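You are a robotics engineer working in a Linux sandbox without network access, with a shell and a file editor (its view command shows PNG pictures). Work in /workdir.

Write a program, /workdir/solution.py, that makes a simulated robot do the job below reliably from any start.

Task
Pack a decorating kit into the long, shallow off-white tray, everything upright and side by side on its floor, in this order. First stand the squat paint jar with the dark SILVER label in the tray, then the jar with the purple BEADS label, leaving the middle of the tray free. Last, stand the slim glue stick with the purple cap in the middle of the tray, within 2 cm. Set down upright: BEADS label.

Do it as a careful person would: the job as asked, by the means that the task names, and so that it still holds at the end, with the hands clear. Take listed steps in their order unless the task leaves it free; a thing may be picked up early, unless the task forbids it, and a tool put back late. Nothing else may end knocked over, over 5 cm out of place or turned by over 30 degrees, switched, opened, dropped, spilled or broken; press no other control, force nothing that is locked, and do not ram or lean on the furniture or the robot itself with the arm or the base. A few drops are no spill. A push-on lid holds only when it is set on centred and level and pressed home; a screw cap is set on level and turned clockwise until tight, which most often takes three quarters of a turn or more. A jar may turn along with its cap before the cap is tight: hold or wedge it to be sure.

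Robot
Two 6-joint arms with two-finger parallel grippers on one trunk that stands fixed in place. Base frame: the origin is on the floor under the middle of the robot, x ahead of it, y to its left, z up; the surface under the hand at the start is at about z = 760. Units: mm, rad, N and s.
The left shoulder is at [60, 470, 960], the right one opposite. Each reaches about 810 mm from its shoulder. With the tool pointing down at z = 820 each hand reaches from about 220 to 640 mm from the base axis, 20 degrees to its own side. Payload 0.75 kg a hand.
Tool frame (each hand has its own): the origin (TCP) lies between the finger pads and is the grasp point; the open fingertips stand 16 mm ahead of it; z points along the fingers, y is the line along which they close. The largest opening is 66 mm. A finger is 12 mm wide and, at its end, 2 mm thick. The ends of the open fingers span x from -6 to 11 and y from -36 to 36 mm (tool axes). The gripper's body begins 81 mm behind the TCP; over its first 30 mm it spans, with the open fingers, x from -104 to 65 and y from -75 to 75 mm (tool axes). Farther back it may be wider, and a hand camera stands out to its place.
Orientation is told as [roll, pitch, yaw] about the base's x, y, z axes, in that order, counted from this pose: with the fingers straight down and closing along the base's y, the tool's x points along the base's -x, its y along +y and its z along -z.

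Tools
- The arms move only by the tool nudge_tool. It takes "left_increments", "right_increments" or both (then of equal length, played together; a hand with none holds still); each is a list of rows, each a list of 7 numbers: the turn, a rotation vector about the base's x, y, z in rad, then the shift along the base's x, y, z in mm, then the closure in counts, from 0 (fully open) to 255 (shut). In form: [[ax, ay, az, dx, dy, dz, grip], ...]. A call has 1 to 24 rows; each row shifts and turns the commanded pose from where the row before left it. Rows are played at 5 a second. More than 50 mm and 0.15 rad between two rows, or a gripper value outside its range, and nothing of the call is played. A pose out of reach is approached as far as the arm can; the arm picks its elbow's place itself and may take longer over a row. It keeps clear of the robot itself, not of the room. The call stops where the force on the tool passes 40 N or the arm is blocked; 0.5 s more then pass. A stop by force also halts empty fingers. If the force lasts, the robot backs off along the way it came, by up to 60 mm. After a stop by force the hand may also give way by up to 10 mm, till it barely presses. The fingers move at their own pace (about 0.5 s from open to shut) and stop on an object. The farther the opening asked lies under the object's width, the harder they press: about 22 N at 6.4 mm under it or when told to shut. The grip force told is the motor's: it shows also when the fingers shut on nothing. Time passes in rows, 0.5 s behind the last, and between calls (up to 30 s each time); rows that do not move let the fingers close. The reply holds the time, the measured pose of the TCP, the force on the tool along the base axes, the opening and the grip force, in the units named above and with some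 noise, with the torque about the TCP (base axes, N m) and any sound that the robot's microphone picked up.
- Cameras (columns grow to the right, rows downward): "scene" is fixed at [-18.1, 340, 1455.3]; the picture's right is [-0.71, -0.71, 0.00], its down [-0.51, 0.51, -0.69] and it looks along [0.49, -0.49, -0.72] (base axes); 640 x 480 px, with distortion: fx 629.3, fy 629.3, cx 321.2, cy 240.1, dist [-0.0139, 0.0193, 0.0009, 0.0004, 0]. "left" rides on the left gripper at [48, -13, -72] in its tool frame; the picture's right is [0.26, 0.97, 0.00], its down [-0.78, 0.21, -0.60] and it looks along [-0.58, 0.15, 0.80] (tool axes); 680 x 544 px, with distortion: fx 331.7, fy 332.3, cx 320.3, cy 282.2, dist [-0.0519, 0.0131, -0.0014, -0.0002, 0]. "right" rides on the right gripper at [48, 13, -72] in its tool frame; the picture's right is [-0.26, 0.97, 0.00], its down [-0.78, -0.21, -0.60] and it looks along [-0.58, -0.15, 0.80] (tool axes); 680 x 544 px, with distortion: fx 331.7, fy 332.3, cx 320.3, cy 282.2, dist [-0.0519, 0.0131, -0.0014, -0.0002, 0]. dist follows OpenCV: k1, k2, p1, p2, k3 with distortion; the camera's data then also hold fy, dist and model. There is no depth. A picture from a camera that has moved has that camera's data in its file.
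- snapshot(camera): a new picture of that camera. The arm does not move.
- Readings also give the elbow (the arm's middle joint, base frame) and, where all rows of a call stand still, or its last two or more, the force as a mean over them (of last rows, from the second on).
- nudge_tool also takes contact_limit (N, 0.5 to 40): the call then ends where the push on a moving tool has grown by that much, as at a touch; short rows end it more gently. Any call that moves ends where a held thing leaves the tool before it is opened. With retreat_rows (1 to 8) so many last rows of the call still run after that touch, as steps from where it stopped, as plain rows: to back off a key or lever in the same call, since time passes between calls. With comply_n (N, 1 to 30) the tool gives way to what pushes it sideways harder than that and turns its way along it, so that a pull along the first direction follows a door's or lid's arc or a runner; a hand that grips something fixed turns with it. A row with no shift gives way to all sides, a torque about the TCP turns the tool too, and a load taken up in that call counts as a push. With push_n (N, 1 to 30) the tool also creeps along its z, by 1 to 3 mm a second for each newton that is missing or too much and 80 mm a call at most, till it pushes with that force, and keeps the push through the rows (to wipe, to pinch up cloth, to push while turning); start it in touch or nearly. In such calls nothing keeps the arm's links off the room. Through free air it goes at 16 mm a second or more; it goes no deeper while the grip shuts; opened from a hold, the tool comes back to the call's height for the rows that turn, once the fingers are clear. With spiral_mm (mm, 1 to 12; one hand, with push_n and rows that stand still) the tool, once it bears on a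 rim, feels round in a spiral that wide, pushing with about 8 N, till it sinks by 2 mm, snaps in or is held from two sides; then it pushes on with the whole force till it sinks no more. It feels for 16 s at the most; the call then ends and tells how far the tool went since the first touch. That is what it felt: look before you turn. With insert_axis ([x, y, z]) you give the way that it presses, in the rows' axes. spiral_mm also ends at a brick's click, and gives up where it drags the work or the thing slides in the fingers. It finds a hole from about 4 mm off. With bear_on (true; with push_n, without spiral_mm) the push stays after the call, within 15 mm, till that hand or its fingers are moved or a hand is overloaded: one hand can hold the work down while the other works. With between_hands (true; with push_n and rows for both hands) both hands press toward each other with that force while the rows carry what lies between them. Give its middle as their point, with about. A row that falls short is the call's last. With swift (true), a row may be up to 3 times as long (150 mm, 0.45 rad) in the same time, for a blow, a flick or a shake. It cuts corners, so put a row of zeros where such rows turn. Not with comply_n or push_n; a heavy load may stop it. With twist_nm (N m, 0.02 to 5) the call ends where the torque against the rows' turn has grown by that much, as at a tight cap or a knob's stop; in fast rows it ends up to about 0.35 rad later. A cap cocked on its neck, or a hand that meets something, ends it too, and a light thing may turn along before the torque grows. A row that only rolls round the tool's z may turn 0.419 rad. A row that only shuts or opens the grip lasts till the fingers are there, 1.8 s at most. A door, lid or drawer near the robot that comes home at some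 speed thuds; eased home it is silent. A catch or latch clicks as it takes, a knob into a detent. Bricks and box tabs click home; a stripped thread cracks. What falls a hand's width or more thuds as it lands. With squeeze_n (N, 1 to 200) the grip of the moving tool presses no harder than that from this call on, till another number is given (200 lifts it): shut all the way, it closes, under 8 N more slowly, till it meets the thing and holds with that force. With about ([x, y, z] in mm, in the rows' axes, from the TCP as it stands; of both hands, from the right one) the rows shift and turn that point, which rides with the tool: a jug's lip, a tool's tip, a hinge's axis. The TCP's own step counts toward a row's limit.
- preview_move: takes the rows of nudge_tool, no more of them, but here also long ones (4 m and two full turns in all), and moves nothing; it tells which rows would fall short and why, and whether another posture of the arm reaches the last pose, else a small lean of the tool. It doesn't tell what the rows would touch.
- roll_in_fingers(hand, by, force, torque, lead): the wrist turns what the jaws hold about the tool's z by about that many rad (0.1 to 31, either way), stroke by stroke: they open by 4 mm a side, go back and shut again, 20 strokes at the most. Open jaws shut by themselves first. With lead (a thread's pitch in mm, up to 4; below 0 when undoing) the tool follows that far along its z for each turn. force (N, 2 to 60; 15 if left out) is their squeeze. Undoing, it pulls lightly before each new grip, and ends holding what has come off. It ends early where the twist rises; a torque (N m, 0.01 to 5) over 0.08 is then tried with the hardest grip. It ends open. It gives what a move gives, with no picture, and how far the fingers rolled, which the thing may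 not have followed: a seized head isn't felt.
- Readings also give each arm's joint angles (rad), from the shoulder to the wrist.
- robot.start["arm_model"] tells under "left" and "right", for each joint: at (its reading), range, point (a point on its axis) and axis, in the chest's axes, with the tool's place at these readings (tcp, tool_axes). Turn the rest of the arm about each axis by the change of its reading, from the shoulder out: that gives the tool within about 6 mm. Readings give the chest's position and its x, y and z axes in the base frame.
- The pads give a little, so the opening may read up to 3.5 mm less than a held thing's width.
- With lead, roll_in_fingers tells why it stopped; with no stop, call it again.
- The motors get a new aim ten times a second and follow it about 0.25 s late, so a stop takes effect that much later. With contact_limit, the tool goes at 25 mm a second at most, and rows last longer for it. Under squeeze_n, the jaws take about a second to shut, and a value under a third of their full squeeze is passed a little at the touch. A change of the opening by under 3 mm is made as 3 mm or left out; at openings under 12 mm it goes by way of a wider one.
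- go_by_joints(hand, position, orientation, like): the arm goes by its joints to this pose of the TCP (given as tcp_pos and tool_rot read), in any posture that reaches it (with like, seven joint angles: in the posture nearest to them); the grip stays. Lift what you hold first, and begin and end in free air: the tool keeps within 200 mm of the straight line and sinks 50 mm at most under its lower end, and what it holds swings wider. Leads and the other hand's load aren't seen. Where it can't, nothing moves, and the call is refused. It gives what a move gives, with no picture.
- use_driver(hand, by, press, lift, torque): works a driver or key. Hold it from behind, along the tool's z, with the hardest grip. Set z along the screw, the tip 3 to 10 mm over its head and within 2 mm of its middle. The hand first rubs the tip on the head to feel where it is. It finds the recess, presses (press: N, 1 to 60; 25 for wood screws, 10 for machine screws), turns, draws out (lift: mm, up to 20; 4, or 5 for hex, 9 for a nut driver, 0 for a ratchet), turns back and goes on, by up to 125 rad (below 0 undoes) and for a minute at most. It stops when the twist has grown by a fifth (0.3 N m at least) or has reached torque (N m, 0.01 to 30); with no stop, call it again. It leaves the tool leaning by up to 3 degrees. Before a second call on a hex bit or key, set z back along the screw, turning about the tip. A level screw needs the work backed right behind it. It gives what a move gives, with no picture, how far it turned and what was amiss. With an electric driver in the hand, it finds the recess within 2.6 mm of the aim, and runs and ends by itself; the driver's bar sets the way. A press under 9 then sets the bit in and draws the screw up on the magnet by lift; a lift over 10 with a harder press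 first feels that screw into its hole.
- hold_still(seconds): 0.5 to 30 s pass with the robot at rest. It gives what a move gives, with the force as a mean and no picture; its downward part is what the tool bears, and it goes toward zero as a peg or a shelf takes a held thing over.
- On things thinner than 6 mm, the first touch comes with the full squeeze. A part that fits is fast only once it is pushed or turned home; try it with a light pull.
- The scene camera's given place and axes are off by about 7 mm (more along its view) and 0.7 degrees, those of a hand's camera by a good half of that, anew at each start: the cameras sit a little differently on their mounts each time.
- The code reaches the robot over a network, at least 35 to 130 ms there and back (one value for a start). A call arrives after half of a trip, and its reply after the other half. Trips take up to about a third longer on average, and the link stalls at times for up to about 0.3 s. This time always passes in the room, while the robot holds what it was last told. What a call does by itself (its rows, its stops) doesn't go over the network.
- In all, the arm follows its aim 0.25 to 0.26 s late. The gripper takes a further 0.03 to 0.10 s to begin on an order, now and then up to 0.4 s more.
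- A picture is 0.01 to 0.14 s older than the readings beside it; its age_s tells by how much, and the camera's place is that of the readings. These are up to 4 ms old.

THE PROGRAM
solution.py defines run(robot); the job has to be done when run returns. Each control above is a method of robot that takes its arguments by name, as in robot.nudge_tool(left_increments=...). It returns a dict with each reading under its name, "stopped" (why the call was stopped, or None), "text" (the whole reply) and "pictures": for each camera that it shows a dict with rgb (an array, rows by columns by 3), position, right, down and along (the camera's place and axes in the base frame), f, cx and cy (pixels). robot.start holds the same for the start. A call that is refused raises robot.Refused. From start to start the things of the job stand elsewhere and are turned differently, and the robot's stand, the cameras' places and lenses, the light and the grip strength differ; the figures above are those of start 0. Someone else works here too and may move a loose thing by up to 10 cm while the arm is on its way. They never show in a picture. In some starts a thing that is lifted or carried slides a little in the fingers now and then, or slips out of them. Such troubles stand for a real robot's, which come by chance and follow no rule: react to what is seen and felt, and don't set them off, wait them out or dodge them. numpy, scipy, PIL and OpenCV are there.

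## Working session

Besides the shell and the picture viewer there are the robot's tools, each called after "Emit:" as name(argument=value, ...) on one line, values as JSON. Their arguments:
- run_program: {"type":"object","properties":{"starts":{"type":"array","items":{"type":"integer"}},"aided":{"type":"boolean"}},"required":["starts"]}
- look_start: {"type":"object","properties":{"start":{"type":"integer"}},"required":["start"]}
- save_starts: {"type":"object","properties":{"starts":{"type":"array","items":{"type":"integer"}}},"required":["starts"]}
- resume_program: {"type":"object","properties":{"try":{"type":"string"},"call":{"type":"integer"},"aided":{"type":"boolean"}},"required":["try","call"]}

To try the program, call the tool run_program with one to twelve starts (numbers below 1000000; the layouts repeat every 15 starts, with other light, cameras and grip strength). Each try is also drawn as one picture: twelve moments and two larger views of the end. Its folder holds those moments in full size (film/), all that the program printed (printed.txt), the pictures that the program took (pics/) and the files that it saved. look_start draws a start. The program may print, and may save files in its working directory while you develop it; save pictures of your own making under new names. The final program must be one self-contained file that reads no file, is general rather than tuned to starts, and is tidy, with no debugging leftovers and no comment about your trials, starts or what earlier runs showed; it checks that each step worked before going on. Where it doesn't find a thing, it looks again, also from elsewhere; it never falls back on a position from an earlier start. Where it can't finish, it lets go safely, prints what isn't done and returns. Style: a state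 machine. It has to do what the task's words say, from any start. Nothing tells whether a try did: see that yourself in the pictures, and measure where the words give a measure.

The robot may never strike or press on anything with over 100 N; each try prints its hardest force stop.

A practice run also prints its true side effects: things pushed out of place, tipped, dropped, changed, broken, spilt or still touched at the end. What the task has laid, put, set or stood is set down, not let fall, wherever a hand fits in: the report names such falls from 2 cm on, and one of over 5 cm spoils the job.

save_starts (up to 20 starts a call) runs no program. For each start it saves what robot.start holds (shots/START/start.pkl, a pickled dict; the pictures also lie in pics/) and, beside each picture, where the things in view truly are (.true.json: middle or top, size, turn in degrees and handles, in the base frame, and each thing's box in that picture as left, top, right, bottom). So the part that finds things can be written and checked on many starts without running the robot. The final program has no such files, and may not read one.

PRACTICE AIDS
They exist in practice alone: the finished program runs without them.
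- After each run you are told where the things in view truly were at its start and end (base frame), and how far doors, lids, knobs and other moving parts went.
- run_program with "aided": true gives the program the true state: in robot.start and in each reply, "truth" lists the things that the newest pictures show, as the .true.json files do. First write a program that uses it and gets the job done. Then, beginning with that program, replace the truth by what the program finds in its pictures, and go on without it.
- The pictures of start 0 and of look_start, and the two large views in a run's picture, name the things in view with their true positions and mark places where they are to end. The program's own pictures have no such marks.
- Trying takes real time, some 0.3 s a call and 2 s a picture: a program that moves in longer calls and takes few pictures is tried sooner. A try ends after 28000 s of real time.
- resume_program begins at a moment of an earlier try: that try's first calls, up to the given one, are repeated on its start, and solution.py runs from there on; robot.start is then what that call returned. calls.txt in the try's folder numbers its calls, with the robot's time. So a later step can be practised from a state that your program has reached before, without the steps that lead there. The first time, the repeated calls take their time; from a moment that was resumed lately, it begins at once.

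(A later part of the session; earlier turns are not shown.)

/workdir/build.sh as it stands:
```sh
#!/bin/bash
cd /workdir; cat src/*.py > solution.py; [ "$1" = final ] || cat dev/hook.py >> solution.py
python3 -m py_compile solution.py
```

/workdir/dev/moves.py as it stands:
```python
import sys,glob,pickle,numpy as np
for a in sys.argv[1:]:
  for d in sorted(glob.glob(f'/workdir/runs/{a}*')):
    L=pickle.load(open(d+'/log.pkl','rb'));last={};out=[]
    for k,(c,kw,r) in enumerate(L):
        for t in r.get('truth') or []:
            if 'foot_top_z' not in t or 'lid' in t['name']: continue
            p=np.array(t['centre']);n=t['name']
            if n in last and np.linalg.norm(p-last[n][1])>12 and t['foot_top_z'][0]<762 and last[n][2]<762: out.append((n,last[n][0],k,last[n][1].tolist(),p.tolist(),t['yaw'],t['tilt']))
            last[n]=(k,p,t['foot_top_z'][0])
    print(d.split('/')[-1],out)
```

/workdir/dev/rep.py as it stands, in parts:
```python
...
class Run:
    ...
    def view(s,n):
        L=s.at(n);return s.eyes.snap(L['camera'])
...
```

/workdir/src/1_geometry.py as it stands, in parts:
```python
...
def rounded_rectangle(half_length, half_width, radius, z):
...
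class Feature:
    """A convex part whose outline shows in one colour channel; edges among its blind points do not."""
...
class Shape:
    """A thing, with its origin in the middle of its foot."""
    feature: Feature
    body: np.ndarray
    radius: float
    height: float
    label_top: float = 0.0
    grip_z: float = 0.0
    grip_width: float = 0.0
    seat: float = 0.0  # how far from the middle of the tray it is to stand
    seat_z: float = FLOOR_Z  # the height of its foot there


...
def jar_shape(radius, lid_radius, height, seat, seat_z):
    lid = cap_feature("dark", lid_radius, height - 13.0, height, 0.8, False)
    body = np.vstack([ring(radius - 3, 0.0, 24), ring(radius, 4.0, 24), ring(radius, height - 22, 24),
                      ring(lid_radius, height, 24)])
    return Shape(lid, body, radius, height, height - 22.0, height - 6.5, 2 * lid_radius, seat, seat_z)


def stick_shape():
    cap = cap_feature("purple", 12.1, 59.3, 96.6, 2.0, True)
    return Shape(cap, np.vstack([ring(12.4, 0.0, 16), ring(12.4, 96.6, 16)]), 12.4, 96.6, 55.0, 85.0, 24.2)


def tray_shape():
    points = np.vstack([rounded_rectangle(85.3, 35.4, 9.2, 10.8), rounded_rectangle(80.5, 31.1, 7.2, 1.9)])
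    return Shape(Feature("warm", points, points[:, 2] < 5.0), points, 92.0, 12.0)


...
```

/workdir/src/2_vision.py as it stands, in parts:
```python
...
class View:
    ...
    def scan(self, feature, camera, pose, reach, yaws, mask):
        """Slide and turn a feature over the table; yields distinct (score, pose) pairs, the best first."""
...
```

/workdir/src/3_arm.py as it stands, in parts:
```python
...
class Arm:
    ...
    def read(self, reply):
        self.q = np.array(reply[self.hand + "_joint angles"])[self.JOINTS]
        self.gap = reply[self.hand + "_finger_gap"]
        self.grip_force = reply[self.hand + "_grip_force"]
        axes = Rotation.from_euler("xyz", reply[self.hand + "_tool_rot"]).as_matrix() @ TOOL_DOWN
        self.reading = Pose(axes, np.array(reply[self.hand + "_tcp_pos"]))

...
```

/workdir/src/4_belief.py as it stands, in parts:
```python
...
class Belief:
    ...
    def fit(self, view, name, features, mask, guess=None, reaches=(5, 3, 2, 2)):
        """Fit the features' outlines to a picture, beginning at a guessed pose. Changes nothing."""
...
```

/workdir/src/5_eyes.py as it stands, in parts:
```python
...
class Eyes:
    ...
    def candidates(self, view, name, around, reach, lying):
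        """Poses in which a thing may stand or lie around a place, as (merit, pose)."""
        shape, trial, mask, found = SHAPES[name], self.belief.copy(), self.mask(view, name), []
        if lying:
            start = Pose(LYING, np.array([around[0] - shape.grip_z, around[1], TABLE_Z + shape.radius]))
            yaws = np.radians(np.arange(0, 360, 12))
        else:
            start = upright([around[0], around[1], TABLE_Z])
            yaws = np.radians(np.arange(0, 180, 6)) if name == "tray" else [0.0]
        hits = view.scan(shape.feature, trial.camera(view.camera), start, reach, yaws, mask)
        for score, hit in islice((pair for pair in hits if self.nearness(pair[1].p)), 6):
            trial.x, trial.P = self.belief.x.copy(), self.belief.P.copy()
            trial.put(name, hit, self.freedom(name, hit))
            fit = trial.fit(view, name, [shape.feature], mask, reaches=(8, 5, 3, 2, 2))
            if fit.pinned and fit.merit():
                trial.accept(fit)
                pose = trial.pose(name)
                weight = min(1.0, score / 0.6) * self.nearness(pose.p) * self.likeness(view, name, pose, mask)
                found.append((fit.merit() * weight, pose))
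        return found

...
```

```bash
cd /workdir && python3 - <<'EOF'
s=open('src/1_geometry.py').read()
s=s.replace('''    feature: Feature
    body: np.ndarray
''','''    feature: Feature  # what it is followed by
    landmark: Feature  # what it is found by
    body: np.ndarray
''')
s=s.replace("return Shape(lid, body,","return Shape(lid, lid, body,").replace("return Shape(cap, np.vstack","return Shape(cap, cap, np.vstack")
s=s.replace('''    points = np.vstack([rounded_rectangle(85.3, 35.4, 9.2, 10.8), rounded_rectangle(80.5, 31.1, 7.2, 1.9)])
    return Shape(Feature("warm", points, points[:, 2] < 5.0), points, 92.0, 12.0)''','''    """Where the outer wall shows, the edge lies at its rim or at its foot, as the light falls."""
    rim = rounded_rectangle(85.3, 35.4, 9.2, 10.8)
    body = np.vstack([rim, rounded_rectangle(80.5, 31.1, 7.2, 1.9)])
    return Shape(Feature("warm", body, body[:, 2] < 5.0), Feature("warm", rim, rim[:, 2] < 5.0), body, 92.0, 12.0)''')
open('src/1_geometry.py','w').write(s)
s=open('src/5_eyes.py').read()
s=s.replace("hits = view.scan(shape.feature, trial","hits = view.scan(shape.landmark, trial").replace("fit = trial.fit(view, name, [shape.feature], mask, reaches=(8","fit = trial.fit(view, name, [shape.landmark], mask, reaches=(8")
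open('src/5_eyes.py','w').write(s)
EOF
./build.sh; (OMP_NUM_THREADS=1 python3 dev/t_find.py $(seq 0 29) > /tmp/f1.txt 2>&1 &) ; OMP_NUM_THREADS=1 python3 dev/t_find.py $(seq 30 59); cat /tmp/f1.txt
```

```text
30:  s0.63/0.00 b0.00/0.60!NONE g0.50/0.00 t0.85/0.00 12s
39:  s0.98/0.00 b0.98/0.41 g0.93/0.00 t0.45/0.00 6s
43:  s0.96/0.00 b0.99/0.43 g0.84/0.00 t0.50/0.00 6s
44:  s0.98/0.61 b0.80/0.36 g0.86/0.00 t0.64/0.00 7s
48:  s0.92/0.00 b0.94/0.30 g0.88/0.00 t0.88/0.62 6s
50:  s0.95/0.87 b0.98/0.35 g0.52/0.00 t0.74/0.56 7s
5:  s0.97/0.40 b0.98/0.33 g0.86/0.30 t0.49/0.00 6s
15:  s0.97/0.00 b0.98/0.47 g0.84/0.00 t0.78/0.26 6s
22:  s0.00/0.00!NONE b0.98/0.29 g0.75/0.00 t0.45/0.00 6s
25:  s0.91/0.00 b0.97/0.48 g0.62/0.00 t0.60/0.00 4s
```

Emit:
run_program(starts=[1,4,9,10,11,12,13,14], aided=true)

```text
start 1: the program ran to its end; ended at 139 s after 104 calls; force stops 0; side effects: none; picture: runs/012_start1/film.png
truly, at the start (base frame, mm): silver paint jar middle [430.0, 190.0, 790.0], turned -90.0 degrees; emblem tray top [549.0, 83.0, 763.0], turned 69.0 degrees; bead jar middle [430.0, -110.0, 799.0], turned -90.0 degrees; glue stick middle [366.0, 11.0, 808.0], turned -1.0 degrees; bead jar lid middle [430.0, -110.0, 835.0], turned -90.0 degrees; silver paint jar lid middle [430.0, 190.0, 817.0], turned -90.0 degrees; press screw middle [600.0, -325.0, 1000.0], turned to 0.0 degrees (shut 0.0, open 1800.0); press yoke middle [615.0, -325.0, 870.0], slid to 0.0 (shut 0.0, open 60.0); emblem tray middle [549.0, 83.0, 766.0], turned 69.0 degrees; press platen middle [615.0, -325.0, 844.0], slid to -0.0 (shut 0.0, open 14.0)
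truly, at the end (base frame, mm): silver paint jar middle [567.0, 127.0, 797.0], turned -86.0 degrees; emblem tray top [549.0, 83.0, 763.0], turned 67.0 degrees; bead jar middle [529.0, 35.0, 803.0], turned -75.0 degrees; glue stick middle [548.0, 79.0, 812.0], turned -28.0 degrees; press screw middle [600.0, -325.0, 1000.0], turned to 0.0 degrees (shut 0.0, open 1800.0); press yoke middle [615.0, -325.0, 870.0], slid to 0.0 (shut 0.0, open 60.0); press platen middle [615.0, -325.0, 844.0], slid to -0.0 (shut 0.0, open 14.0); press-out ring middle [350.0, 750.0, 775.0], turned -90.0 degrees; board clip middle [615.0, 564.0, 776.0], turned to -0.0 degrees (shut 0.0, open 28.0); silver paint jar lid middle [567.0, 127.0, 824.0], turned -86.0 degrees
truly, parts that move: press screw turns from 0 (shut) to 1800 (open) degrees: 0 at the start, 0 to 0 on the way, 0 at the end; press yoke slides from 0 (shut) to 60 (open) mm: 0 at the start, 0 to 0 on the way, 0 at the end; press platen slides from 0 (shut) to 14 (open) mm: -0 at the start, -0 to -0 on the way, -0 at the end; board clip turns from 0 (shut) to 28 (open) degrees: -0 at the start, -0 to -0 on the way, -0 at the end; glue gun switch slides from 0 (shut) to 7 (open) mm: 0 at the start, 0 to 0 on the way, 0 at the end; glue gun trigger turns from 0 (shut) to 16 (open) degrees: -0 at the start, -0 to -0 on the way, -0 at the end
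The kit is packed.

start 4: the program ran to its end; ended at 143 s after 112 calls; force stops 0; side effects: none; picture: runs/012_start4/film.png
truly, at the start (base frame, mm): silver paint jar middle [430.0, 240.0, 790.0], turned -90.0 degrees; emblem tray top [568.0, 122.0, 763.0], turned -147.0 degrees; bead jar middle [430.0, -60.0, 799.0], turned -90.0 degrees; glue stick middle [433.0, 32.0, 808.0], turned -92.0 degrees; bead jar lid middle [430.0, -60.0, 835.0], turned -90.0 degrees; silver paint jar lid middle [430.0, 240.0, 817.0], turned -90.0 degrees; press screw middle [600.0, -275.0, 1000.0], turned to 0.0 degrees (shut 0.0, open 1800.0); press yoke middle [615.0, -275.0, 870.0], slid to 0.0 (shut 0.0, open 60.0); emblem tray middle [568.0, 122.0, 766.0], turned -147.0 degrees; press platen middle [615.0, -275.0, 844.0], slid to -0.0 (shut 0.0, open 14.0); glue brush middle [751.0, -35.0, 848.0], turned 60.0 degrees; glue jar lid middle [725.0, 65.0, 817.0], turned -80.0 degrees
truly, at the end (base frame, mm): silver paint jar middle [529.0, 96.0, 796.0], turned -97.0 degrees; emblem tray top [568.0, 122.0, 763.0], turned -147.0 degrees; bead jar middle [610.0, 150.0, 803.0], turned -64.0 degrees; glue stick middle [573.0, 122.0, 812.0], turned -37.0 degrees; press screw middle [600.0, -275.0, 1000.0], turned to 0.0 degrees (shut 0.0, open 1800.0); press yoke middle [615.0, -275.0, 870.0], slid to 0.0 (shut 0.0, open 60.0); press platen middle [615.0, -275.0, 844.0], slid to -0.0 (shut 0.0, open 14.0)
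truly, parts that move: press screw turns from 0 (shut) to 1800 (open) degrees: 0 at the start, 0 to 0 on the way, 0 at the end; press yoke slides from 0 (shut) to 60 (open) mm: 0 at the start, 0 to 0 on the way, 0 at the end; press platen slides from 0 (shut) to 14 (open) mm: -0 at the start, -0 to -0 on the way, -0 at the end; glue gun switch slides from 0 (shut) to 7 (open) mm: 0 at the start, 0 to 0 on the way, 0 at the end; board clip turns from 0 (shut) to 28 (open) degrees: -0 at the start, -0 to -0 on the way, -0 at the end
A move ended early: stopped in row 5 (left hand): the held thing left the tool; the commanded pose is now the measured one
Lost hold of the BEADS jar; looking for it.
The kit is packed.

start 9: the program ran to its end; ended at 127 s after 98 calls; force stops 0; side effects: none; picture: runs/012_start9/film.png
truly, at the start (base frame, mm): silver paint jar middle [430.0, 190.0, 790.0], turned -90.0 degrees; emblem tray top [543.0, 23.0, 763.0], turned -35.0 degrees; bead jar middle [430.0, -110.0, 799.0], turned -90.0 degrees; glue stick middle [423.0, -19.0, 808.0], turned -15.0 degrees; silver paint jar lid middle [430.0, 190.0, 817.0], turned -90.0 degrees; bead jar lid middle [430.0, -110.0, 835.0], turned -90.0 degrees; press screw middle [600.0, -325.0, 1000.0], turned to 0.0 degrees (shut 0.0, open 1800.0); emblem tray middle [543.0, 23.0, 766.0], turned -35.0 degrees; press yoke middle [615.0, -325.0, 870.0], slid to 0.0 (shut 0.0, open 60.0); press platen middle [615.0, -325.0, 844.0], slid to -0.0 (shut 0.0, open 14.0)
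truly, at the end (base frame, mm): silver paint jar middle [503.0, 51.0, 797.0], turned -96.0 degrees; emblem tray top [544.0, 24.0, 763.0], turned -34.0 degrees; bead jar middle [586.0, -1.0, 803.0], turned -64.0 degrees; glue stick middle [547.0, 21.0, 812.0], turned -13.0 degrees; press screw middle [600.0, -325.0, 1000.0], turned to 0.0 degrees (shut 0.0, open 1800.0); press yoke middle [615.0, -325.0, 870.0], slid to 0.0 (shut 0.0, open 60.0); press platen middle [615.0, -325.0, 844.0], slid to -0.0 (shut 0.0, open 14.0)
truly, parts that move: press screw turns from 0 (shut) to 1800 (open) degrees: 0 at the start, 0 to 0 on the way, 0 at the end; press yoke slides from 0 (shut) to 60 (open) mm: 0 at the start, 0 to 0 on the way, 0 at the end; press platen slides from 0 (shut) to 14 (open) mm: -0 at the start, -0 to -0 on the way, -0 at the end; board clip turns from 0 (shut) to 28 (open) degrees: -0 at the start, -0 to -0 on the way, -0 at the end; hot-melt stick slides from 0 (shut) to 64 (open) mm: 0 at the start, 0 to 0 on the way, 0 at the end; glue gun switch slides from 0 (shut) to 7 (open) mm: 0 at the start, 0 to 0 on the way, 0 at the end; glue gun trigger turns from 0 (shut) to 16 (open) degrees: -0 at the start, -0 to -0 on the way, -0 at the end
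The kit is packed.

start 10: the program ran to its end; ended at 465 s after 381 calls; force stops 0; side effects: none; picture: runs/012_start10/film.png
truly, at the start (base frame, mm): silver paint jar middle [430.0, 240.0, 790.0], turned -90.0 degrees; emblem tray top [576.0, 134.0, 763.0], turned -10.0 degrees; bead jar middle [430.0, -60.0, 799.0], turned -90.0 degrees; glue stick middle [470.0, 24.0, 808.0], turned -27.0 degrees; bead jar lid middle [430.0, -60.0, 835.0], turned -90.0 degrees; silver paint jar lid middle [430.0, 240.0, 817.0], turned -90.0 degrees; press screw middle [600.0, -275.0, 1000.0], turned to 0.0 degrees (shut 0.0, open 1800.0); press yoke middle [615.0, -275.0, 870.0], slid to 0.0 (shut 0.0, open 60.0); press platen middle [615.0, -275.0, 844.0], slid to -0.0 (shut 0.0, open 14.0); emblem tray middle [576.0, 134.0, 766.0], turned -10.0 degrees; board clip middle [615.0, 614.0, 776.0], turned to -0.0 degrees (shut 0.0, open 28.0); clipboard middle [710.0, 515.0, 768.0], turned 44.0 degrees; glue brush middle [751.0, -34.0, 848.0], turned 60.0 degrees; glue jar lid middle [725.0, 65.0, 817.0], turned -80.0 degrees; glue brush pot middle [735.0, -25.0, 802.0], turned -90.0 degrees
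truly, at the end (base frame, mm): silver paint jar middle [530.0, 140.0, 796.0], turned -85.0 degrees; emblem tray top [578.0, 132.0, 763.0], turned -9.0 degrees; bead jar middle [627.0, 121.0, 803.0], turned -81.0 degrees; glue stick middle [436.0, 164.0, 808.0], turned -13.0 degrees; press screw middle [600.0, -275.0, 1000.0], turned to 0.0 degrees (shut 0.0, open 1800.0); press yoke middle [615.0, -275.0, 870.0], slid to 0.0 (shut 0.0, open 60.0); press platen middle [615.0, -275.0, 844.0], slid to -0.0 (shut 0.0, open 14.0); silver paint jar lid middle [530.0, 141.0, 823.0], turned -85.0 degrees; board clip middle [615.0, 614.0, 776.0], turned to -0.0 degrees (shut 0.0, open 28.0); press-out ring middle [350.0, 800.0, 775.0], turned -90.0 degrees
truly, parts that move: press screw turns from 0 (shut) to 1800 (open) degrees: 0 at the start, 0 to 0 on the way, 0 at the end; press yoke slides from 0 (shut) to 60 (open) mm: 0 at the start, 0 to 0 on the way, 0 at the end; press platen slides from 0 (shut) to 14 (open) mm: -0 at the start, -0 to -0 on the way, -0 at the end; board clip turns from 0 (shut) to 28 (open) degrees: -0 at the start, -0 to -0 on the way, -0 at the end; glue gun switch slides from 0 (shut) to 7 (open) mm: 0 at the start, 0 to 0 on the way, 0 at the end; glue gun trigger turns from 0 (shut) to 16 (open) degrees: -0 at the start, -0 to -0 on the way, -0 at the end
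A move ended early: stopped in row 8 (left hand): the held thing left the tool; the commanded pose is now the measured one
Lost hold of the SILVER jar; looking for it.
Not done: the glue stick not standing in place in the tray.

start 11: the program ran to its end; ended at 176 s after 133 calls; force stops 0; side effects: none; picture: runs/012_start11/film.png
truly, at the start (base frame, mm): silver paint jar middle [430.0, 190.0, 790.0], turned -90.0 degrees; emblem tray top [553.0, -19.0, 763.0], turned 60.0 degrees; bead jar middle [430.0, -110.0, 799.0], turned -90.0 degrees; glue stick middle [300.0, 78.0, 808.0], turned -84.0 degrees; bead jar lid middle [430.0, -110.0, 835.0], turned -90.0 degrees; silver paint jar lid middle [430.0, 190.0, 817.0], turned -90.0 degrees; press screw middle [600.0, -325.0, 1000.0], turned to 0.0 degrees (shut 0.0, open 1800.0); emblem tray middle [553.0, -19.0, 766.0], turned 60.0 degrees; press yoke middle [615.0, -325.0, 870.0], slid to 0.0 (shut 0.0, open 60.0)
truly, at the end (base frame, mm): silver paint jar middle [573.0, 21.0, 795.0], turned -131.0 degrees; emblem tray top [552.0, -18.0, 763.0], turned 60.0 degrees; bead jar middle [528.0, -62.0, 803.0], turned -94.0 degrees; glue stick middle [549.0, -25.0, 812.0], turned -123.0 degrees; press screw middle [600.0, -325.0, 1000.0], turned to 0.0 degrees (shut 0.0, open 1800.0); press yoke middle [615.0, -325.0, 870.0], slid to 0.0 (shut 0.0, open 60.0); press platen middle [615.0, -325.0, 844.0], slid to -0.0 (shut 0.0, open 14.0); press-out ring middle [350.0, 750.0, 775.0], turned -90.0 degrees; board clip middle [615.0, 564.0, 776.0], turned to -0.0 degrees (shut 0.0, open 28.0)
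truly, parts that move: press screw turns from 0 (shut) to 1800 (open) degrees: 0 at the start, 0 to 0 on the way, 0 at the end; press yoke slides from 0 (shut) to 60 (open) mm: 0 at the start, 0 to 0 on the way, 0 at the end; press platen slides from 0 (shut) to 14 (open) mm: -0 at the start, -0 to -0 on the way, -0 at the end; board clip turns from 0 (shut) to 28 (open) degrees: -0 at the start, -0 to -0 on the way, -0 at the end; glue gun switch slides from 0 (shut) to 7 (open) mm: 0 at the start, 0 to 0 on the way, 0 at the end; glue gun trigger turns from 0 (shut) to 16 (open) degrees: -0 at the start, -0 to -0 on the way, -0 at the end; hot-melt stick slides from 0 (shut) to 64 (open) mm: 0 at the start, 0 to 0 on the way, 0 at the end
The kit is packed.

start 12: the program ran to its end; ended at 205 s after 168 calls; force stops 0; side effects: none; picture: runs/012_start12/film.png
truly, at the start (base frame, mm): silver paint jar middle [430.0, 790.0, 790.0], turned -90.0 degrees; emblem tray top [578.0, 636.0, 763.0], turned 56.0 degrees; bead jar middle [430.0, 490.0, 799.0], turned -90.0 degrees; glue stick middle [269.0, 680.0, 808.0], turned 60.0 degrees; bead jar lid middle [430.0, 490.0, 835.0], turned -90.0 degrees; press screw middle [600.0, 275.0, 1000.0], turned to 0.0 degrees (shut 0.0, open 1800.0); press yoke middle [615.0, 275.0, 870.0], slid to 0.0 (shut 0.0, open 60.0); press platen middle [615.0, 275.0, 844.0], slid to -0.0 (shut 0.0, open 14.0); emblem tray middle [578.0, 636.0, 766.0], turned 56.0 degrees
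truly, at the end (base frame, mm): silver paint jar middle [607.0, 676.0, 796.0], turned -110.0 degrees; emblem tray top [580.0, 637.0, 763.0], turned 55.0 degrees; bead jar middle [550.0, 595.0, 803.0], turned -80.0 degrees; glue stick middle [577.0, 636.0, 812.0], turned 64.0 degrees; press screw middle [600.0, 275.0, 1000.0], turned to 0.0 degrees (shut 0.0, open 1800.0); bead jar lid middle [550.0, 595.0, 839.0], turned -80.0 degrees; press yoke middle [615.0, 275.0, 870.0], slid to 0.0 (shut 0.0, open 60.0); press platen middle [615.0, 275.0, 844.0], slid to -0.0 (shut 0.0, open 14.0); emblem tray middle [580.0, 637.0, 766.0], turned 55.0 degrees; silver paint jar lid middle [606.0, 676.0, 823.0], turned -110.0 degrees
truly, parts that move: press screw turns from 0 (shut) to 1800 (open) degrees: 0 at the start, 0 to 0 on the way, 0 at the end; press yoke slides from 0 (shut) to 60 (open) mm: 0 at the start, 0 to 0 on the way, 0 at the end; press platen slides from 0 (shut) to 14 (open) mm: -0 at the start, -0 to -0 on the way, -0 at the end; board clip turns from 0 (shut) to 28 (open) degrees: -0 at the start, -0 to -0 on the way, -0 at the end; glue gun switch slides from 0 (shut) to 7 (open) mm: 0 at the start, 0 to 0 on the way, 0 at the end; glue gun trigger turns from 0 (shut) to 16 (open) degrees: -0 at the start, -0 to -0 on the way, -0 at the end
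The kit is packed.

start 13: the program ran to its end; ended at 204 s after 164 calls; force stops 0; side effects: none; picture: runs/012_start13/film.png
truly, at the start (base frame, mm): silver paint jar middle [430.0, 190.0, 790.0], turned -90.0 degrees; emblem tray top [539.0, -1.0, 763.0], turned -114.0 degrees; bead jar middle [430.0, -110.0, 799.0], turned -90.0 degrees; glue stick middle [350.0, 64.0, 808.0], turned -66.0 degrees; bead jar lid middle [430.0, -110.0, 835.0], turned -90.0 degrees; silver paint jar lid middle [430.0, 190.0, 817.0], turned -90.0 degrees; emblem tray middle [539.0, -1.0, 766.0], turned -114.0 degrees; press screw middle [600.0, -325.0, 1000.0], turned to 0.0 degrees (shut 0.0, open 1800.0); press yoke middle [615.0, -325.0, 870.0], slid to 0.0 (shut 0.0, open 60.0); press platen middle [615.0, -325.0, 844.0], slid to -0.0 (shut 0.0, open 14.0); glue jar lid middle [725.0, 15.0, 817.0], turned -80.0 degrees; glue brush middle [751.0, -85.0, 848.0], turned 60.0 degrees
truly, at the end (base frame, mm): silver paint jar middle [560.0, 44.0, 796.0], turned -77.0 degrees; emblem tray top [540.0, -2.0, 763.0], turned -114.0 degrees; bead jar middle [521.0, -48.0, 803.0], turned -122.0 degrees; glue stick middle [537.0, -5.0, 812.0], turned -97.0 degrees; press screw middle [600.0, -325.0, 1000.0], turned to 0.0 degrees (shut 0.0, open 1800.0); press yoke middle [615.0, -325.0, 870.0], slid to 0.0 (shut 0.0, open 60.0); press platen middle [615.0, -325.0, 844.0], slid to -0.0 (shut 0.0, open 14.0)
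truly, parts that move: press screw turns from 0 (shut) to 1800 (open) degrees: 0 at the start, 0 to 0 on the way, 0 at the end; press yoke slides from 0 (shut) to 60 (open) mm: 0 at the start, 0 to 0 on the way, 0 at the end; press platen slides from 0 (shut) to 14 (open) mm: -0 at the start, -0 to -0 on the way, -0 at the end; board clip turns from 0 (shut) to 28 (open) degrees: -0 at the start, -0 to -0 on the way, -0 at the end; glue gun switch slides from 0 (shut) to 7 (open) mm: 0 at the start, 0 to 0 on the way, 0 at the end; glue gun trigger turns from 0 (shut) to 16 (open) degrees: -0 at the start, -0 to -0 on the way, -0 at the end; hot-melt stick slides from 0 (shut) to 64 (open) mm: 0 at the start, 0 to 0 on the way, 0 at the end
A move ended early: stopped in row 8 (left hand): the held thing left the tool; the commanded pose is now the measured one
Lost hold of the SILVER jar; looking for it.
The kit is packed.

start 14: the program ran to its end; ended at 247 s after 183 calls; force stops 0; side effects: glue stick tipped; picture: runs/012_start14/film.png
truly, at the start (base frame, mm): silver paint jar middle [430.0, 190.0, 790.0], turned -90.0 degrees; emblem tray top [527.0, -77.0, 763.0], turned -81.0 degrees; bead jar middle [430.0, -110.0, 799.0], turned -90.0 degrees; glue stick middle [475.0, 118.0, 808.0], turned 174.0 degrees; bead jar lid middle [430.0, -110.0, 835.0], turned -90.0 degrees; silver paint jar lid middle [430.0, 190.0, 817.0], turned -90.0 degrees; press screw middle [600.0, -325.0, 1000.0], turned to 0.0 degrees (shut 0.0, open 1800.0); emblem tray middle [527.0, -77.0, 766.0], turned -81.0 degrees; press yoke middle [615.0, -325.0, 870.0], slid to 0.0 (shut 0.0, open 60.0); press platen middle [615.0, -325.0, 844.0],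 slid to -0.0 (shut 0.0, open 14.0)
truly, at the end (base frame, mm): silver paint jar middle [520.0, -31.0, 795.0], turned -70.0 degrees; emblem tray top [528.0, -77.0, 763.0], turned -81.0 degrees; bead jar middle [538.0, -128.0, 803.0], turned -95.0 degrees; glue stick middle [433.0, 91.0, 773.0], turned 123.0 degrees; press-out ring middle [350.0, 750.0, 775.0], turned -90.0 degrees; press screw middle [600.0, -325.0, 1000.0], turned to 0.0 degrees (shut 0.0, open 1800.0); face card middle [595.0, 825.0, 761.0], turned -96.0 degrees; press yoke middle [615.0, -325.0, 870.0], slid to 0.0 (shut 0.0, open 60.0); clipboard middle [710.0, 465.0, 768.0], turned 44.0 degrees; press platen middle [615.0, -325.0, 844.0], slid to -0.0 (shut 0.0, open 14.0); bead jar lid middle [538.0, -128.0, 839.0], turned -95.0 degrees
truly, parts that move: press screw turns from 0 (shut) to 1800 (open) degrees: 0 at the start, 0 to 0 on the way, 0 at the end; press yoke slides from 0 (shut) to 60 (open) mm: 0 at the start, 0 to 0 on the way, 0 at the end; press platen slides from 0 (shut) to 14 (open) mm: -0 at the start, -0 to -0 on the way, -0 at the end; board clip turns from 0 (shut) to 28 (open) degrees: -0 at the start, -0 to -0 on the way, -0 at the end; glue gun switch slides from 0 (shut) to 7 (open) mm: 0 at the start, 0 to 0 on the way, 0 at the end; hot-melt stick slides from 0 (shut) to 64 (open) mm: 0 at the start, 0 to 0 on the way, 0 at the end
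A move ended early: stopped in row 4 (right hand): the held thing left the tool; the commanded pose is now the measured one
Lost hold of the BEADS jar; looking for it.
Not done: the glue stick not standing in place in the tray.
```

```bash
cd /workdir; python3 dev/s.py 012; python3 dev/moves.py 012
```

```text
start1  Sl15:glchdR(46,-0,7)w Bl35:glchdR(-52,1,5)w Gl25:gl{76S tmi}ch{85S tmi}{91S tmi}dR(-6,-1,5)w I{99S tmi}?t{100S tmi} I{104S tmi}F
start10  Sl15:glc[RECOVER]w?s{21S smo} Sl8:glchdR(49,2,6)w Bl30:glchdR(-50,2,5)w Gl20:glch{93 gmi}[ASIDE]c{97 gmo}chdR(151,3,2)w Gl20:glc{126 gmi}[ASIDE]chdR(148,3,2)w Gl20:glc{154 gmi}[ASIDE]chdR(146,-0,2)w Gl20:glch{185 gmi}[ASIDE]chdR(147,3,2)w Gl20:glc{212 gmo}c{216 gmi}[ASIDE]chdR(148,5,2)w Gl20:glch{247 gmi}[ASIDE]c{251 gmo}chdR(146,-3,2)w Gl20:glch{282 gmi}[ASIDE]chdR(146,1,1)w Gl20:glch{314 gmi}[ASIDE]chdR(145,-3,2)w Gl20:gl{339 gmi}c{341 gmi}[ASIDE]c{343 gmi}h{345 gmi}d{347 gmo}R(152,-63,1)w Gl20:glc{369 gmi}[ASIDE]chdR(143,-7,1)wF
      #15 STOPPED stopped in row 8 (left hand): the held thing left the tool; the commanded pose is now the measured
start11  Sl40:glchdR(44,0,6)w Br20:glchdR(-51,-0,5)w Gr30:gl{70S tmi}ch{81 gmi}[ASIDE]chdR(-68,92,1)w Gr30:glc{113S tmi}hd{120 gmi}R(-7,-0,4)w?g{126S tmi} IF
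start12  Sl15:glc{19S tmi}h{22S tmi}{28S tmi}dR(49,1,7)w Bl8:gl{46S tmi}chdR(-51,-0,5)w Gl15:glch{83 gmi}[ASIDE]chdR(28,105,1)w Gl15:glch{116 gmi}[ASIDE]chdR(30,106,1)w Gl15:glchd{154 gmi}R(-1,2,4)w?g IF
start13  Sl25:glc[RECOVER]w{19 smo} Sl25:glchdR(47,-1,6)w Br20:gw Br20:glchdR(-50,-2,5)w Gr30:glc{110 gmi}[ASIDE]chdR(-73,93,2)w Gr35:gl{134 gmo}c{136 gmo}c{139 gmo}chd{154 gmi}R(-3,1,4)w?g IF
      #15 STOPPED stopped in row 8 (left hand): the held thing left the tool; the commanded pose is now the measured
start14  Sl30:{7 tmo} Sl25:gl{19S tmo}chdR(46,-1,6)w Br15:glc[RECOVER]w?b{52S bmo} Br15:glchdR(-51,-3,5)w Gl45:gw Gl45:gw Gl45:gw{131 gmi}?g{133S gmo} Gl50*:w?g Gl50*:w?g Gl50*:w?g Gl50*:w?g Gl50*:w?g Gl50*:w?g Gl50*:w?gF
      #46 STOPPED stopped in row 4 (right hand): the held thing left the tool; the commanded pose is now the measure
      #96 TEXT left hand out of reach, approached as far as the arm can: row 5 (row 5: the arm can't take that pose 
      #100 TEXT left hand out of reach, approached as far as the arm can: row 15 (row 15: the arm can't take that po
      #102 TEXT left hand out of reach, approached as far as the arm can: row 1 (row 1: the arm can't take that pose
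      #107 TEXT left hand out of reach, approached as far as the arm can: row 1 (row 1: the arm can't take that pose
      #108 TEXT left hand out of reach, approached as far as the arm can: row 1 (row 1: the arm can't take that pose
      #110 TEXT left hand out of reach, approached as far as the arm can: row 1 (row 1: the arm can't take that pose
      #111 TEXT left hand out of reach, approached as far as the arm can: row 2 (row 2: joint 6 at its end (1 is at 
      #113 TEXT left hand out of reach, approached as far as the arm can: row 2 (row 2: joint 6 at its end (1 is at 
      #120 TEXT left hand out of reach, approached as far as the arm can: row 5 (row 5: joint 2 at its end (1 is at 
      #121 TEXT left hand out of reach, approached as far as the arm can: row 5 (row 5: joint 5 at its end (1 is at 
      #122 TEXT left hand out of reach, approached as far as the arm can: row 1 (row 1: joint 5 at its end (1 is at 
      #124 TEXT left hand out of reach, approached as far as the arm can: row 1 (row 1: joint 5 at its end (1 is at 
      #125 TEXT left hand out of reach, approached as far as the arm can: row 2 (row 2: joint 5 at its end (1 is at 
      #132 TEXT left hand out of reach, approached as far as the arm can: row 16 (row 16: joint 5 at its end (1 is a
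      #134 TEXT left hand out of reach, approached as far as the arm can: row 1 (row 1: joint 5 at its end (1 is at 
      #135 TEXT left hand out of reach, approached as far as the arm can: row 4 (row 4: joint 5 at its end (1 is at 
      #138 TEXT left hand out of reach, approached as far as the arm can: row 1 (row 1: joint 5 at its end (1 is at 
      #141 TEXT left hand out of reach, approached as far as the arm can: row 1 (row 1: joint 5 at its end (1 is at 
      #144 TEXT left hand out of reach, approached as far as the arm can: row 5 (row 5: joint 5 at its end (1 is at 
      #145 TEXT left hand out of reach, approached as far as the arm can: row 1 (row 1: joint 5 at its end (1 is at 
      #147 TEXT left hand out of reach, approached as far as the arm can: row 14 (row 14: joint 6 at its end (1 is a
      #149 TEXT left hand out of reach, approached as far as the arm can: row 3 (row 3: joint 5 at its end (1 is at 
      #150 TEXT left hand out of reach, approached as far as the arm can: row 4 (row 4: joint 6 at its end (1 is at 
      #153 TEXT left hand out of reach, approached as far as the arm can: row 1 (row 1: joint 6 at its end (1 is at 
      #156 TEXT left hand out of reach, approached as far as the arm can: row 1 (row 1: joint 5, 6 at its end (1 is 
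      #157 TEXT left hand out of reach, approached as far as the arm can: row 1 (row 1: joint 5, 6 at its end (1 is 
      #160 TEXT left hand out of reach, approached as far as the arm can: row 1 (row 1: joint 5, 6 at its end (1 is 
      #163 TEXT left hand out of reach, approached as far as the arm can: row 1 (row 1: joint 5, 6 at its end (1 is 
      #164 TEXT left hand out of reach, approached as far as the arm can: row 1 (row 1: joint 5, 6 at its end (1 is 
      #167 TEXT left hand out of reach, approached as far as the arm can: row 1 (row 1: joint 5, 6 at its end (1 is 
      #170 TEXT left hand out of reach, approached as far as the arm can: row 1 (row 1: joint 5, 6 at its end (1 is 
      #171 TEXT left hand out of reach, approached as far as the arm can: row 1 (row 1: joint 5, 6 at its end (1 is 
      #174 TEXT left hand out of reach, approached as far as the arm can: row 1 (row 1: joint 5, 6 at its end (1 is 
      #177 TEXT left hand out of reach, approached as far as the arm can: row 1 (row 1: joint 5, 6 at its end (1 is 
      #178 TEXT left hand out of reach, approached as far as the arm can: row 1 (row 1: joint 5, 6 at its end (1 is 
      #181 TEXT left hand out of reach, approached as far as the arm can: row 1 (row 1: joint 5, 6 at its end (1 is 
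start4  Sl15:glchdR(-48,2,7)w Bl30:gl[RECOVER]w{42 bmo}?t Bl25:glchdR(49,0,4)w Gl25:glchdR(7,-3,5)w?g IF
      #38 STOPPED stopped in row 5 (left hand): the held thing left the tool; the commanded pose is now the measured
start9  Sl15:glchdR(48,-0,7)w Br40:w Br40:w Br40:gl{46 bmi}chdR(-48,-4,7)w Gl30:glchd{89 gmi}{91 gmi}R(-6,1,6)w?g IF
012_start1 []
012_start10 []
012_start11 []
012_start12 []
012_start13 []
012_start14 [('glue stick', 116, 117, [475.0, 117.0, 808.0], [433.0, 91.0, 773.0], 123.0, 90)]
012_start4 []
012_start9 []
```

```bash
cd /workdir && grep -n -A32 "APPROACH glue" runs/012_start14/dbg.txt | head -52 | cut -c1-260; python3 - <<'EOF'
import pickle,numpy as np
L=pickle.load(open('/workdir/runs/012_start14/log.pkl','rb'))
for n in range(84,114):
    k,kw,r=L[n]
    if k!='snapshot' and 'left_increments' in kw: print(n,len(kw['left_increments']),r['left_joint angles'],r['left_tcp_pos'],r['left_tool_rot'])
print(L[96][2]['text'][:600])
print(L[0][2]['arm_model']['left']['range'])
EOF
```

```text
105:APPROACH glue left c10.4 lean45 yaw-70/-64 spotNone
106-   #78 move r [ 307.3 -432.6 1020.1] err(r,t,z) [ 1.1  1.5 14.8] lead [-13 -11  39  -4 -22  -9]
107-   #79 move l [448.7 193.4 922.1] err(r,t,z) [ 3.  -2.2 -0.9] lead [  4  -4   2  13 -12  -9]
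108-   #80 look l g:seen(0.93/39/0) t:hidd(0.78/14/0)  inhand[ 0.5  1.4 96.8] gap66.0 intray[199.6  23.6   0. ] tilt0.0  TRUE[200.9  21.8] z0 t0 tray[528.0, -77.0],-81,t0 
109-   #81 move l [458.5 167.  893.8] err(r,t,z) [ 9.9 -1.1 10.7] lead [  9 -11   4  29 -28 -24]
110-   #82 look l g:seen(0.84/49/1) t:hidd(0.60/14/0)  inhand[16.  -3.1 60.9] gap39.9 intray[199.6  23.6   0. ] tilt0.0  TRUE[200.9  21.8] z0 t0 tray[528.0, -77.0],-81,t0 
111-   #83 move l [465.7 147.1 872.6] err(r,t,z) [ 6.4 -0.1  6.9] lead [  9 -10  -5   7 -17   3]
112-   #84 look l g:seen(0.85/56/1) t:hidd(0.67/11/0)  inhand[10.  -3.1 30.5] gap39.9 intray[199.7  23.7   0. ] tilt0.0  TRUE[200.9  21.8] z0 t0 tray[528.0, -77.0],-81,t0 
113-GRASP glue 
114-   #85 trim {0: -20.7, 4: 40.0} got [-18   0 -12   2  35   3]
115-   #86 trim {0: -15.9, 4: 40.0} got [-15   1 -14  -5  44   9]
116-   #87 trim {0: -13.1, 4: 40.0} got [-14   0 -12  -9  38  10]
117-   #88 trim {0: -7.6, 4: 40.0} got [ -9   0 -13  -9  44   9]
118-   #89 trim {0: -7.0, 4: 40.0} got [ -7   0 -14  -3  38   5]
119-   #90 trim {0: -9.6, 4: 40.0} got [ -9   0 -14  -6  41   9]
120-   #91 move l [473.  127.2 851.4] err(r,t,z) [6.3 1.6 7.9] lead [  9  -7  12  21 -20 -13]
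121-   #92 look l g:seen(0.82/63/2)  inhand[ 8.1 -5.2  1.8] gap39.9 intray[199.7  23.7   0. ] tilt0.0  TRUE[200.9  21.8] z0 t0 tray[528.0, -77.0],-81,t0 
122-WITHDRAW glue 
123-   #93 move l [469.2 151.7 886.3] err(r,t,z) [ 0.2  1.  -2.1] lead [  5 -46  14  22 -16 -14]
124-   #94 move l [454.  191.8 928.2] err(r,t,z) [ 0.9 -1.6  1.6] lead [  0 -42   9   7  -8  -7]
125-   #95 look l g:seen(0.93/42/0) t:hidd(0.70/14/0)  inhand[ 11.1  -4.5 101.4] gap66.0 intray[199.7  23.7   0. ] tilt0.0  TRUE[200.9  21.8] z0 t0 tray[528.0, -77.0],-81,t0 
126-SEARCH glue []
127-PLAN glue 
128:APPROACH glue left c8.9 lean45 yaw-10/-64 spotNone
129-   #96 TEXT left hand out of reach, approached as far as the arm can: row 5 (row 5: the arm can't take that pose from this posture; short by 19.0 mm and 0.105 rad)
130-   #96 move l [401.2 136.7 922.1] err(r,t,z) [ 1.3 32.6  7.7] lead [  300   100  -127 -1179   503  1710]
131-   #97 look l s:seen(0.92/15/0) g:seen(0.92/60/0) t:seen(0.66/30/0)  inhand[15.7  5.7 97.1] gap66.0 intray[200.9  22.7   0. ] tilt0.0  TRUE[200.9  21.8] z0 t0 tray[528.0, -77.0],-81,t0 
132-   #98 move l [428.9 131.8 893.8] err(r,t,z) [11.7 23.2 24.9] lead [ 275  120 -130  435 -540  101]
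133-   #99 look l s:seen(0.86/14/0) g:seen(0.84/65/0) t:seen(0.63/34/0)  inhand[35.2  3.8 61.4] gap39.9 intray[200.3  22.8   0. ] tilt0.0  TRUE[200.9  21.8] z0 t0 tray[528.0, -77.0],-81,t0 
134-   #100 TEXT left hand out of reach, approached as far as the arm can: row 15 (row 15: the arm can't take that pose from this posture; short by 3.0 mm and 0.035 rad)
135-   #100 move l [449.8 128.1 872.6] err(r,t,z) [10.3 35.9 33.2] lead [ 305  159 -160 -112 -634  736]
136-   #101 look l g:seen(0.82/58/1) t:hidd(0.71/27/0)  inhand[ 37.1 -23.3  40.8] gap39.9 intray[200.4  23.3   0. ] tilt0.0  TRUE[200.9  21.8] z0 t0 tray[528.0, -77.0],-81,t0 
137-GRASP glue 
138-   #102 TEXT left hand out of reach, approached as far as the arm can: row 1 (row 1: the arm can't take that pose from this posture; short by 11.0 mm and 0.122 rad)
139-   #102 trim {0: 40.0, 4: -40.0} got [  0   2   0  22   2 -32]
140-   #103 trim {0: 40.0, 4: -40.0} got [ -3   3   2  44 -13 -52]
141-   #104 trim {0: 40.0, 4: -40.0} got [ 21   0   7 -59 -36  42]
142-   #105 trim {0: 40.0, 4: -40.0} got [ 33   0  12 -93 -37  70]
143-   #106 trim {0: 33.8, 4: 22.0} got [  26   -1   14 -204   47  181]
144-   #107 TEXT left hand out of reach, approached as far as the arm can: row 1 (row 1: the arm can't take that pose from this posture; short by 9.0 mm and 0.017 rad)
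145-   #107 trim {0: -16.9, 4: 39.4} got [  0   0   2 -24  -1  23]
146-   #108 TEXT left hand out of reach, approached as far as the arm can: row 1 (row 1: the arm can't take that pose from this posture; short by 21.0 mm and 0.052 rad)
147-   #108 move l [470.6 124.4 851.4] err(r,t,z) [-24.5 -12.4  34.2] lead [ 264  263 -281  139 -358  549]
148-   #109 look l g:seen(0.85/73/1) t:hidd(0.64/30/0)  inhand[10.6 12.7 40.5] gap39.9 intray[200.4  23.3   0. ] tilt0.0  TRUE[200.9  21.8] z0 t0 tray[528.0, -77.0],-81,t0 
149-WITHDRAW glue 
150-   #110 TEXT left hand out of reach, approached as far as the arm can: row 1 (row 1: the arm can't take that pose from this posture; short by 6.0 mm and 0.035 rad)
151-   #110 move l [423.1 151.8 912.8] err(r,t,z) [ 26.8  -1.2 -26. ] lead [  237  -158    50 -1104  -171  1260]
152-   #111 TEXT left hand out of reach, approached as far as the arm can: row 2 (row 2: joint 6 at its end (1 is at the shoulder); short by 6.0 mm and 0.017 rad)
153-   #111 move l [390.9 181.6 953.7] err(r,t,z) [ 64.6   7.4 -74.2] lead [ 167 -397  172  785   84 -577]
154-   #112 look l g:seen(0.93/74/0)  inhand[-1.1  1.5 43.5] gap66.0 intray[200.5  23.2   0. ] tilt0.0  TRUE[200.9  21.8] z0 t0 tray[528.0, -77.0],-81,t0 
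155-SEARCH glue []
156-PLAN glue 
85 5 [0.469, 0.407, 0.0, 1.845, 1.248, 0.532, -1.749] [480.2, 149.2, 889.4] [0.035, -0.839, -1.22]
86 5 [0.454, 0.408, 0.0, 1.831, 1.243, 0.576, -1.74] [481.3, 149.8, 894.4] [0.0, -0.855, -1.208]
87 5 [0.44, 0.408, 0.0, 1.819, 1.234, 0.614, -1.73] [482.1, 151.2, 898.9] [-0.03, -0.864, -1.199]
88 5 [0.431, 0.408, 0.0, 1.806, 1.225, 0.658, -1.721] [480.4, 150.0, 903.9] [-0.061, -0.874, -1.197]
89 5 [0.424, 0.408, 0.0, 1.792, 1.222, 0.696, -1.716] [478.7, 148.5, 909.1] [-0.089, -0.889, -1.199]
90 5 [0.415, 0.408, 0.0, 1.778, 1.216, 0.737, -1.707] [478.0, 147.7, 915.2] [-0.117, -0.9, -1.196]
91 10 [0.518, 0.489, 0.0, 1.792, 1.264, 0.464, -1.744] [485.6, 129.1, 863.8] [0.054, -0.813, -1.219]
93 6 [0.471, 0.382, 0.0, 1.869, 1.197, 0.511, -1.702] [476.0, 155.4, 890.4] [0.049, -0.814, -1.218]
94 7 [0.4, 0.208, 0.0, 1.969, 1.119, 0.588, -1.651] [459.5, 193.0, 935.6] [0.063, -0.83, -1.224]
96 12 [0.696, 0.103, 0.0, 2.121, 0.182, 0.072, -0.15] [425.0, 161.5, 937.9] [-0.049, -0.846, -0.648]
98 18 [0.67, 0.218, 0.0, 2.047, 1.628, 0.019, -1.607] [455.1, 152.0, 920.7] [-0.043, -0.878, -0.639]
100 16 [0.628, 0.286, 0.0, 1.998, 2.147, 0.021, -2.185] [479.5, 161.0, 905.5] [0.026, -0.869, -0.684]
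102 8 [0.628, 0.288, 0.0, 1.998, 2.169, 0.023, -2.217] [479.3, 160.7, 904.5] [0.037, -0.867, -0.7]
103 5 [0.625, 0.291, 0.0, 2.0, 2.213, 0.01, -2.269] [480.3, 165.0, 901.2] [0.058, -0.855, -0.71]
104 5 [0.646, 0.291, 0.0, 2.007, 2.154, -0.026, -2.227] [473.5, 163.8, 895.8] [0.101, -0.826, -0.752]
105 5 [0.679, 0.291, 0.0, 2.019, 2.061, -0.063, -2.157] [462.4, 159.5, 889.8] [0.152, -0.792, -0.813]
106 5 [0.705, 0.29, 0.0, 2.033, 1.857, -0.016, -1.976] [448.1, 143.9, 888.0] [0.14, -0.804, -0.876]
107 5 [0.705, 0.29, 0.0, 2.035, 1.833, -0.017, -1.953] [447.9, 143.8, 887.8] [0.141, -0.804, -0.878]
108 24 [0.709, 0.29, 0.0, 2.035, 1.829, -0.016, -1.95] [446.6, 142.6, 887.8] [0.14, -0.805, -0.882]
110 11 [0.709, 0.281, 0.0, 2.044, 1.796, -0.014, -1.983] [444.3, 144.0, 888.7] [0.206, -0.792, -0.976]
111 8 [0.7, 0.283, 0.0, 2.056, 2.611, -0.052, -2.852] [441.4, 155.8, 878.4] [0.246, -0.726, -1.025]
113 15 [0.728, 0.401, 0.0, 1.939, 2.749, -0.216, -3.056] [444.5, 149.7, 839.9] [0.274, -0.548, -1.078]
t: 139.6
left_tcp_pos: [425.0, 161.5, 937.9]
left_tool_rot: [-0.049, -0.846, -0.648]
left_force: [9.3, -7.5, -5.5]
left_torque: [-0.03, -0.03, 0.04]
left_finger_gap: 66.0
left_grip_force: 0.0
left_joint angles: [0.696, 0.103, 0.0, 2.121, 0.182, 0.072, -0.15]
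left_elbow: [128.9, 412.0, 1251.9]
left hand out of reach, approached as far as the arm can: row 5 (row 5: the arm can't take that pose from this posture; short by 19.0 mm and 0.105 rad)
right_tcp_pos: [305.7, -441.6, 1033.1]
right_tool_rot: [-0.073, -0.016, 0.234]
right_force: [11.9, 4.0, 3.1]
right_torque: [0.06, -0.32, 0.04]
right_finge
[[-3.05433, 3.05433], [-1.81514, 1.22173], [0.0, 0.0], [0.03491, 3.10669], [-3.05433, 3.05433], [-1.8326, 2.19911], [-3.05433, 3.05433]]
```

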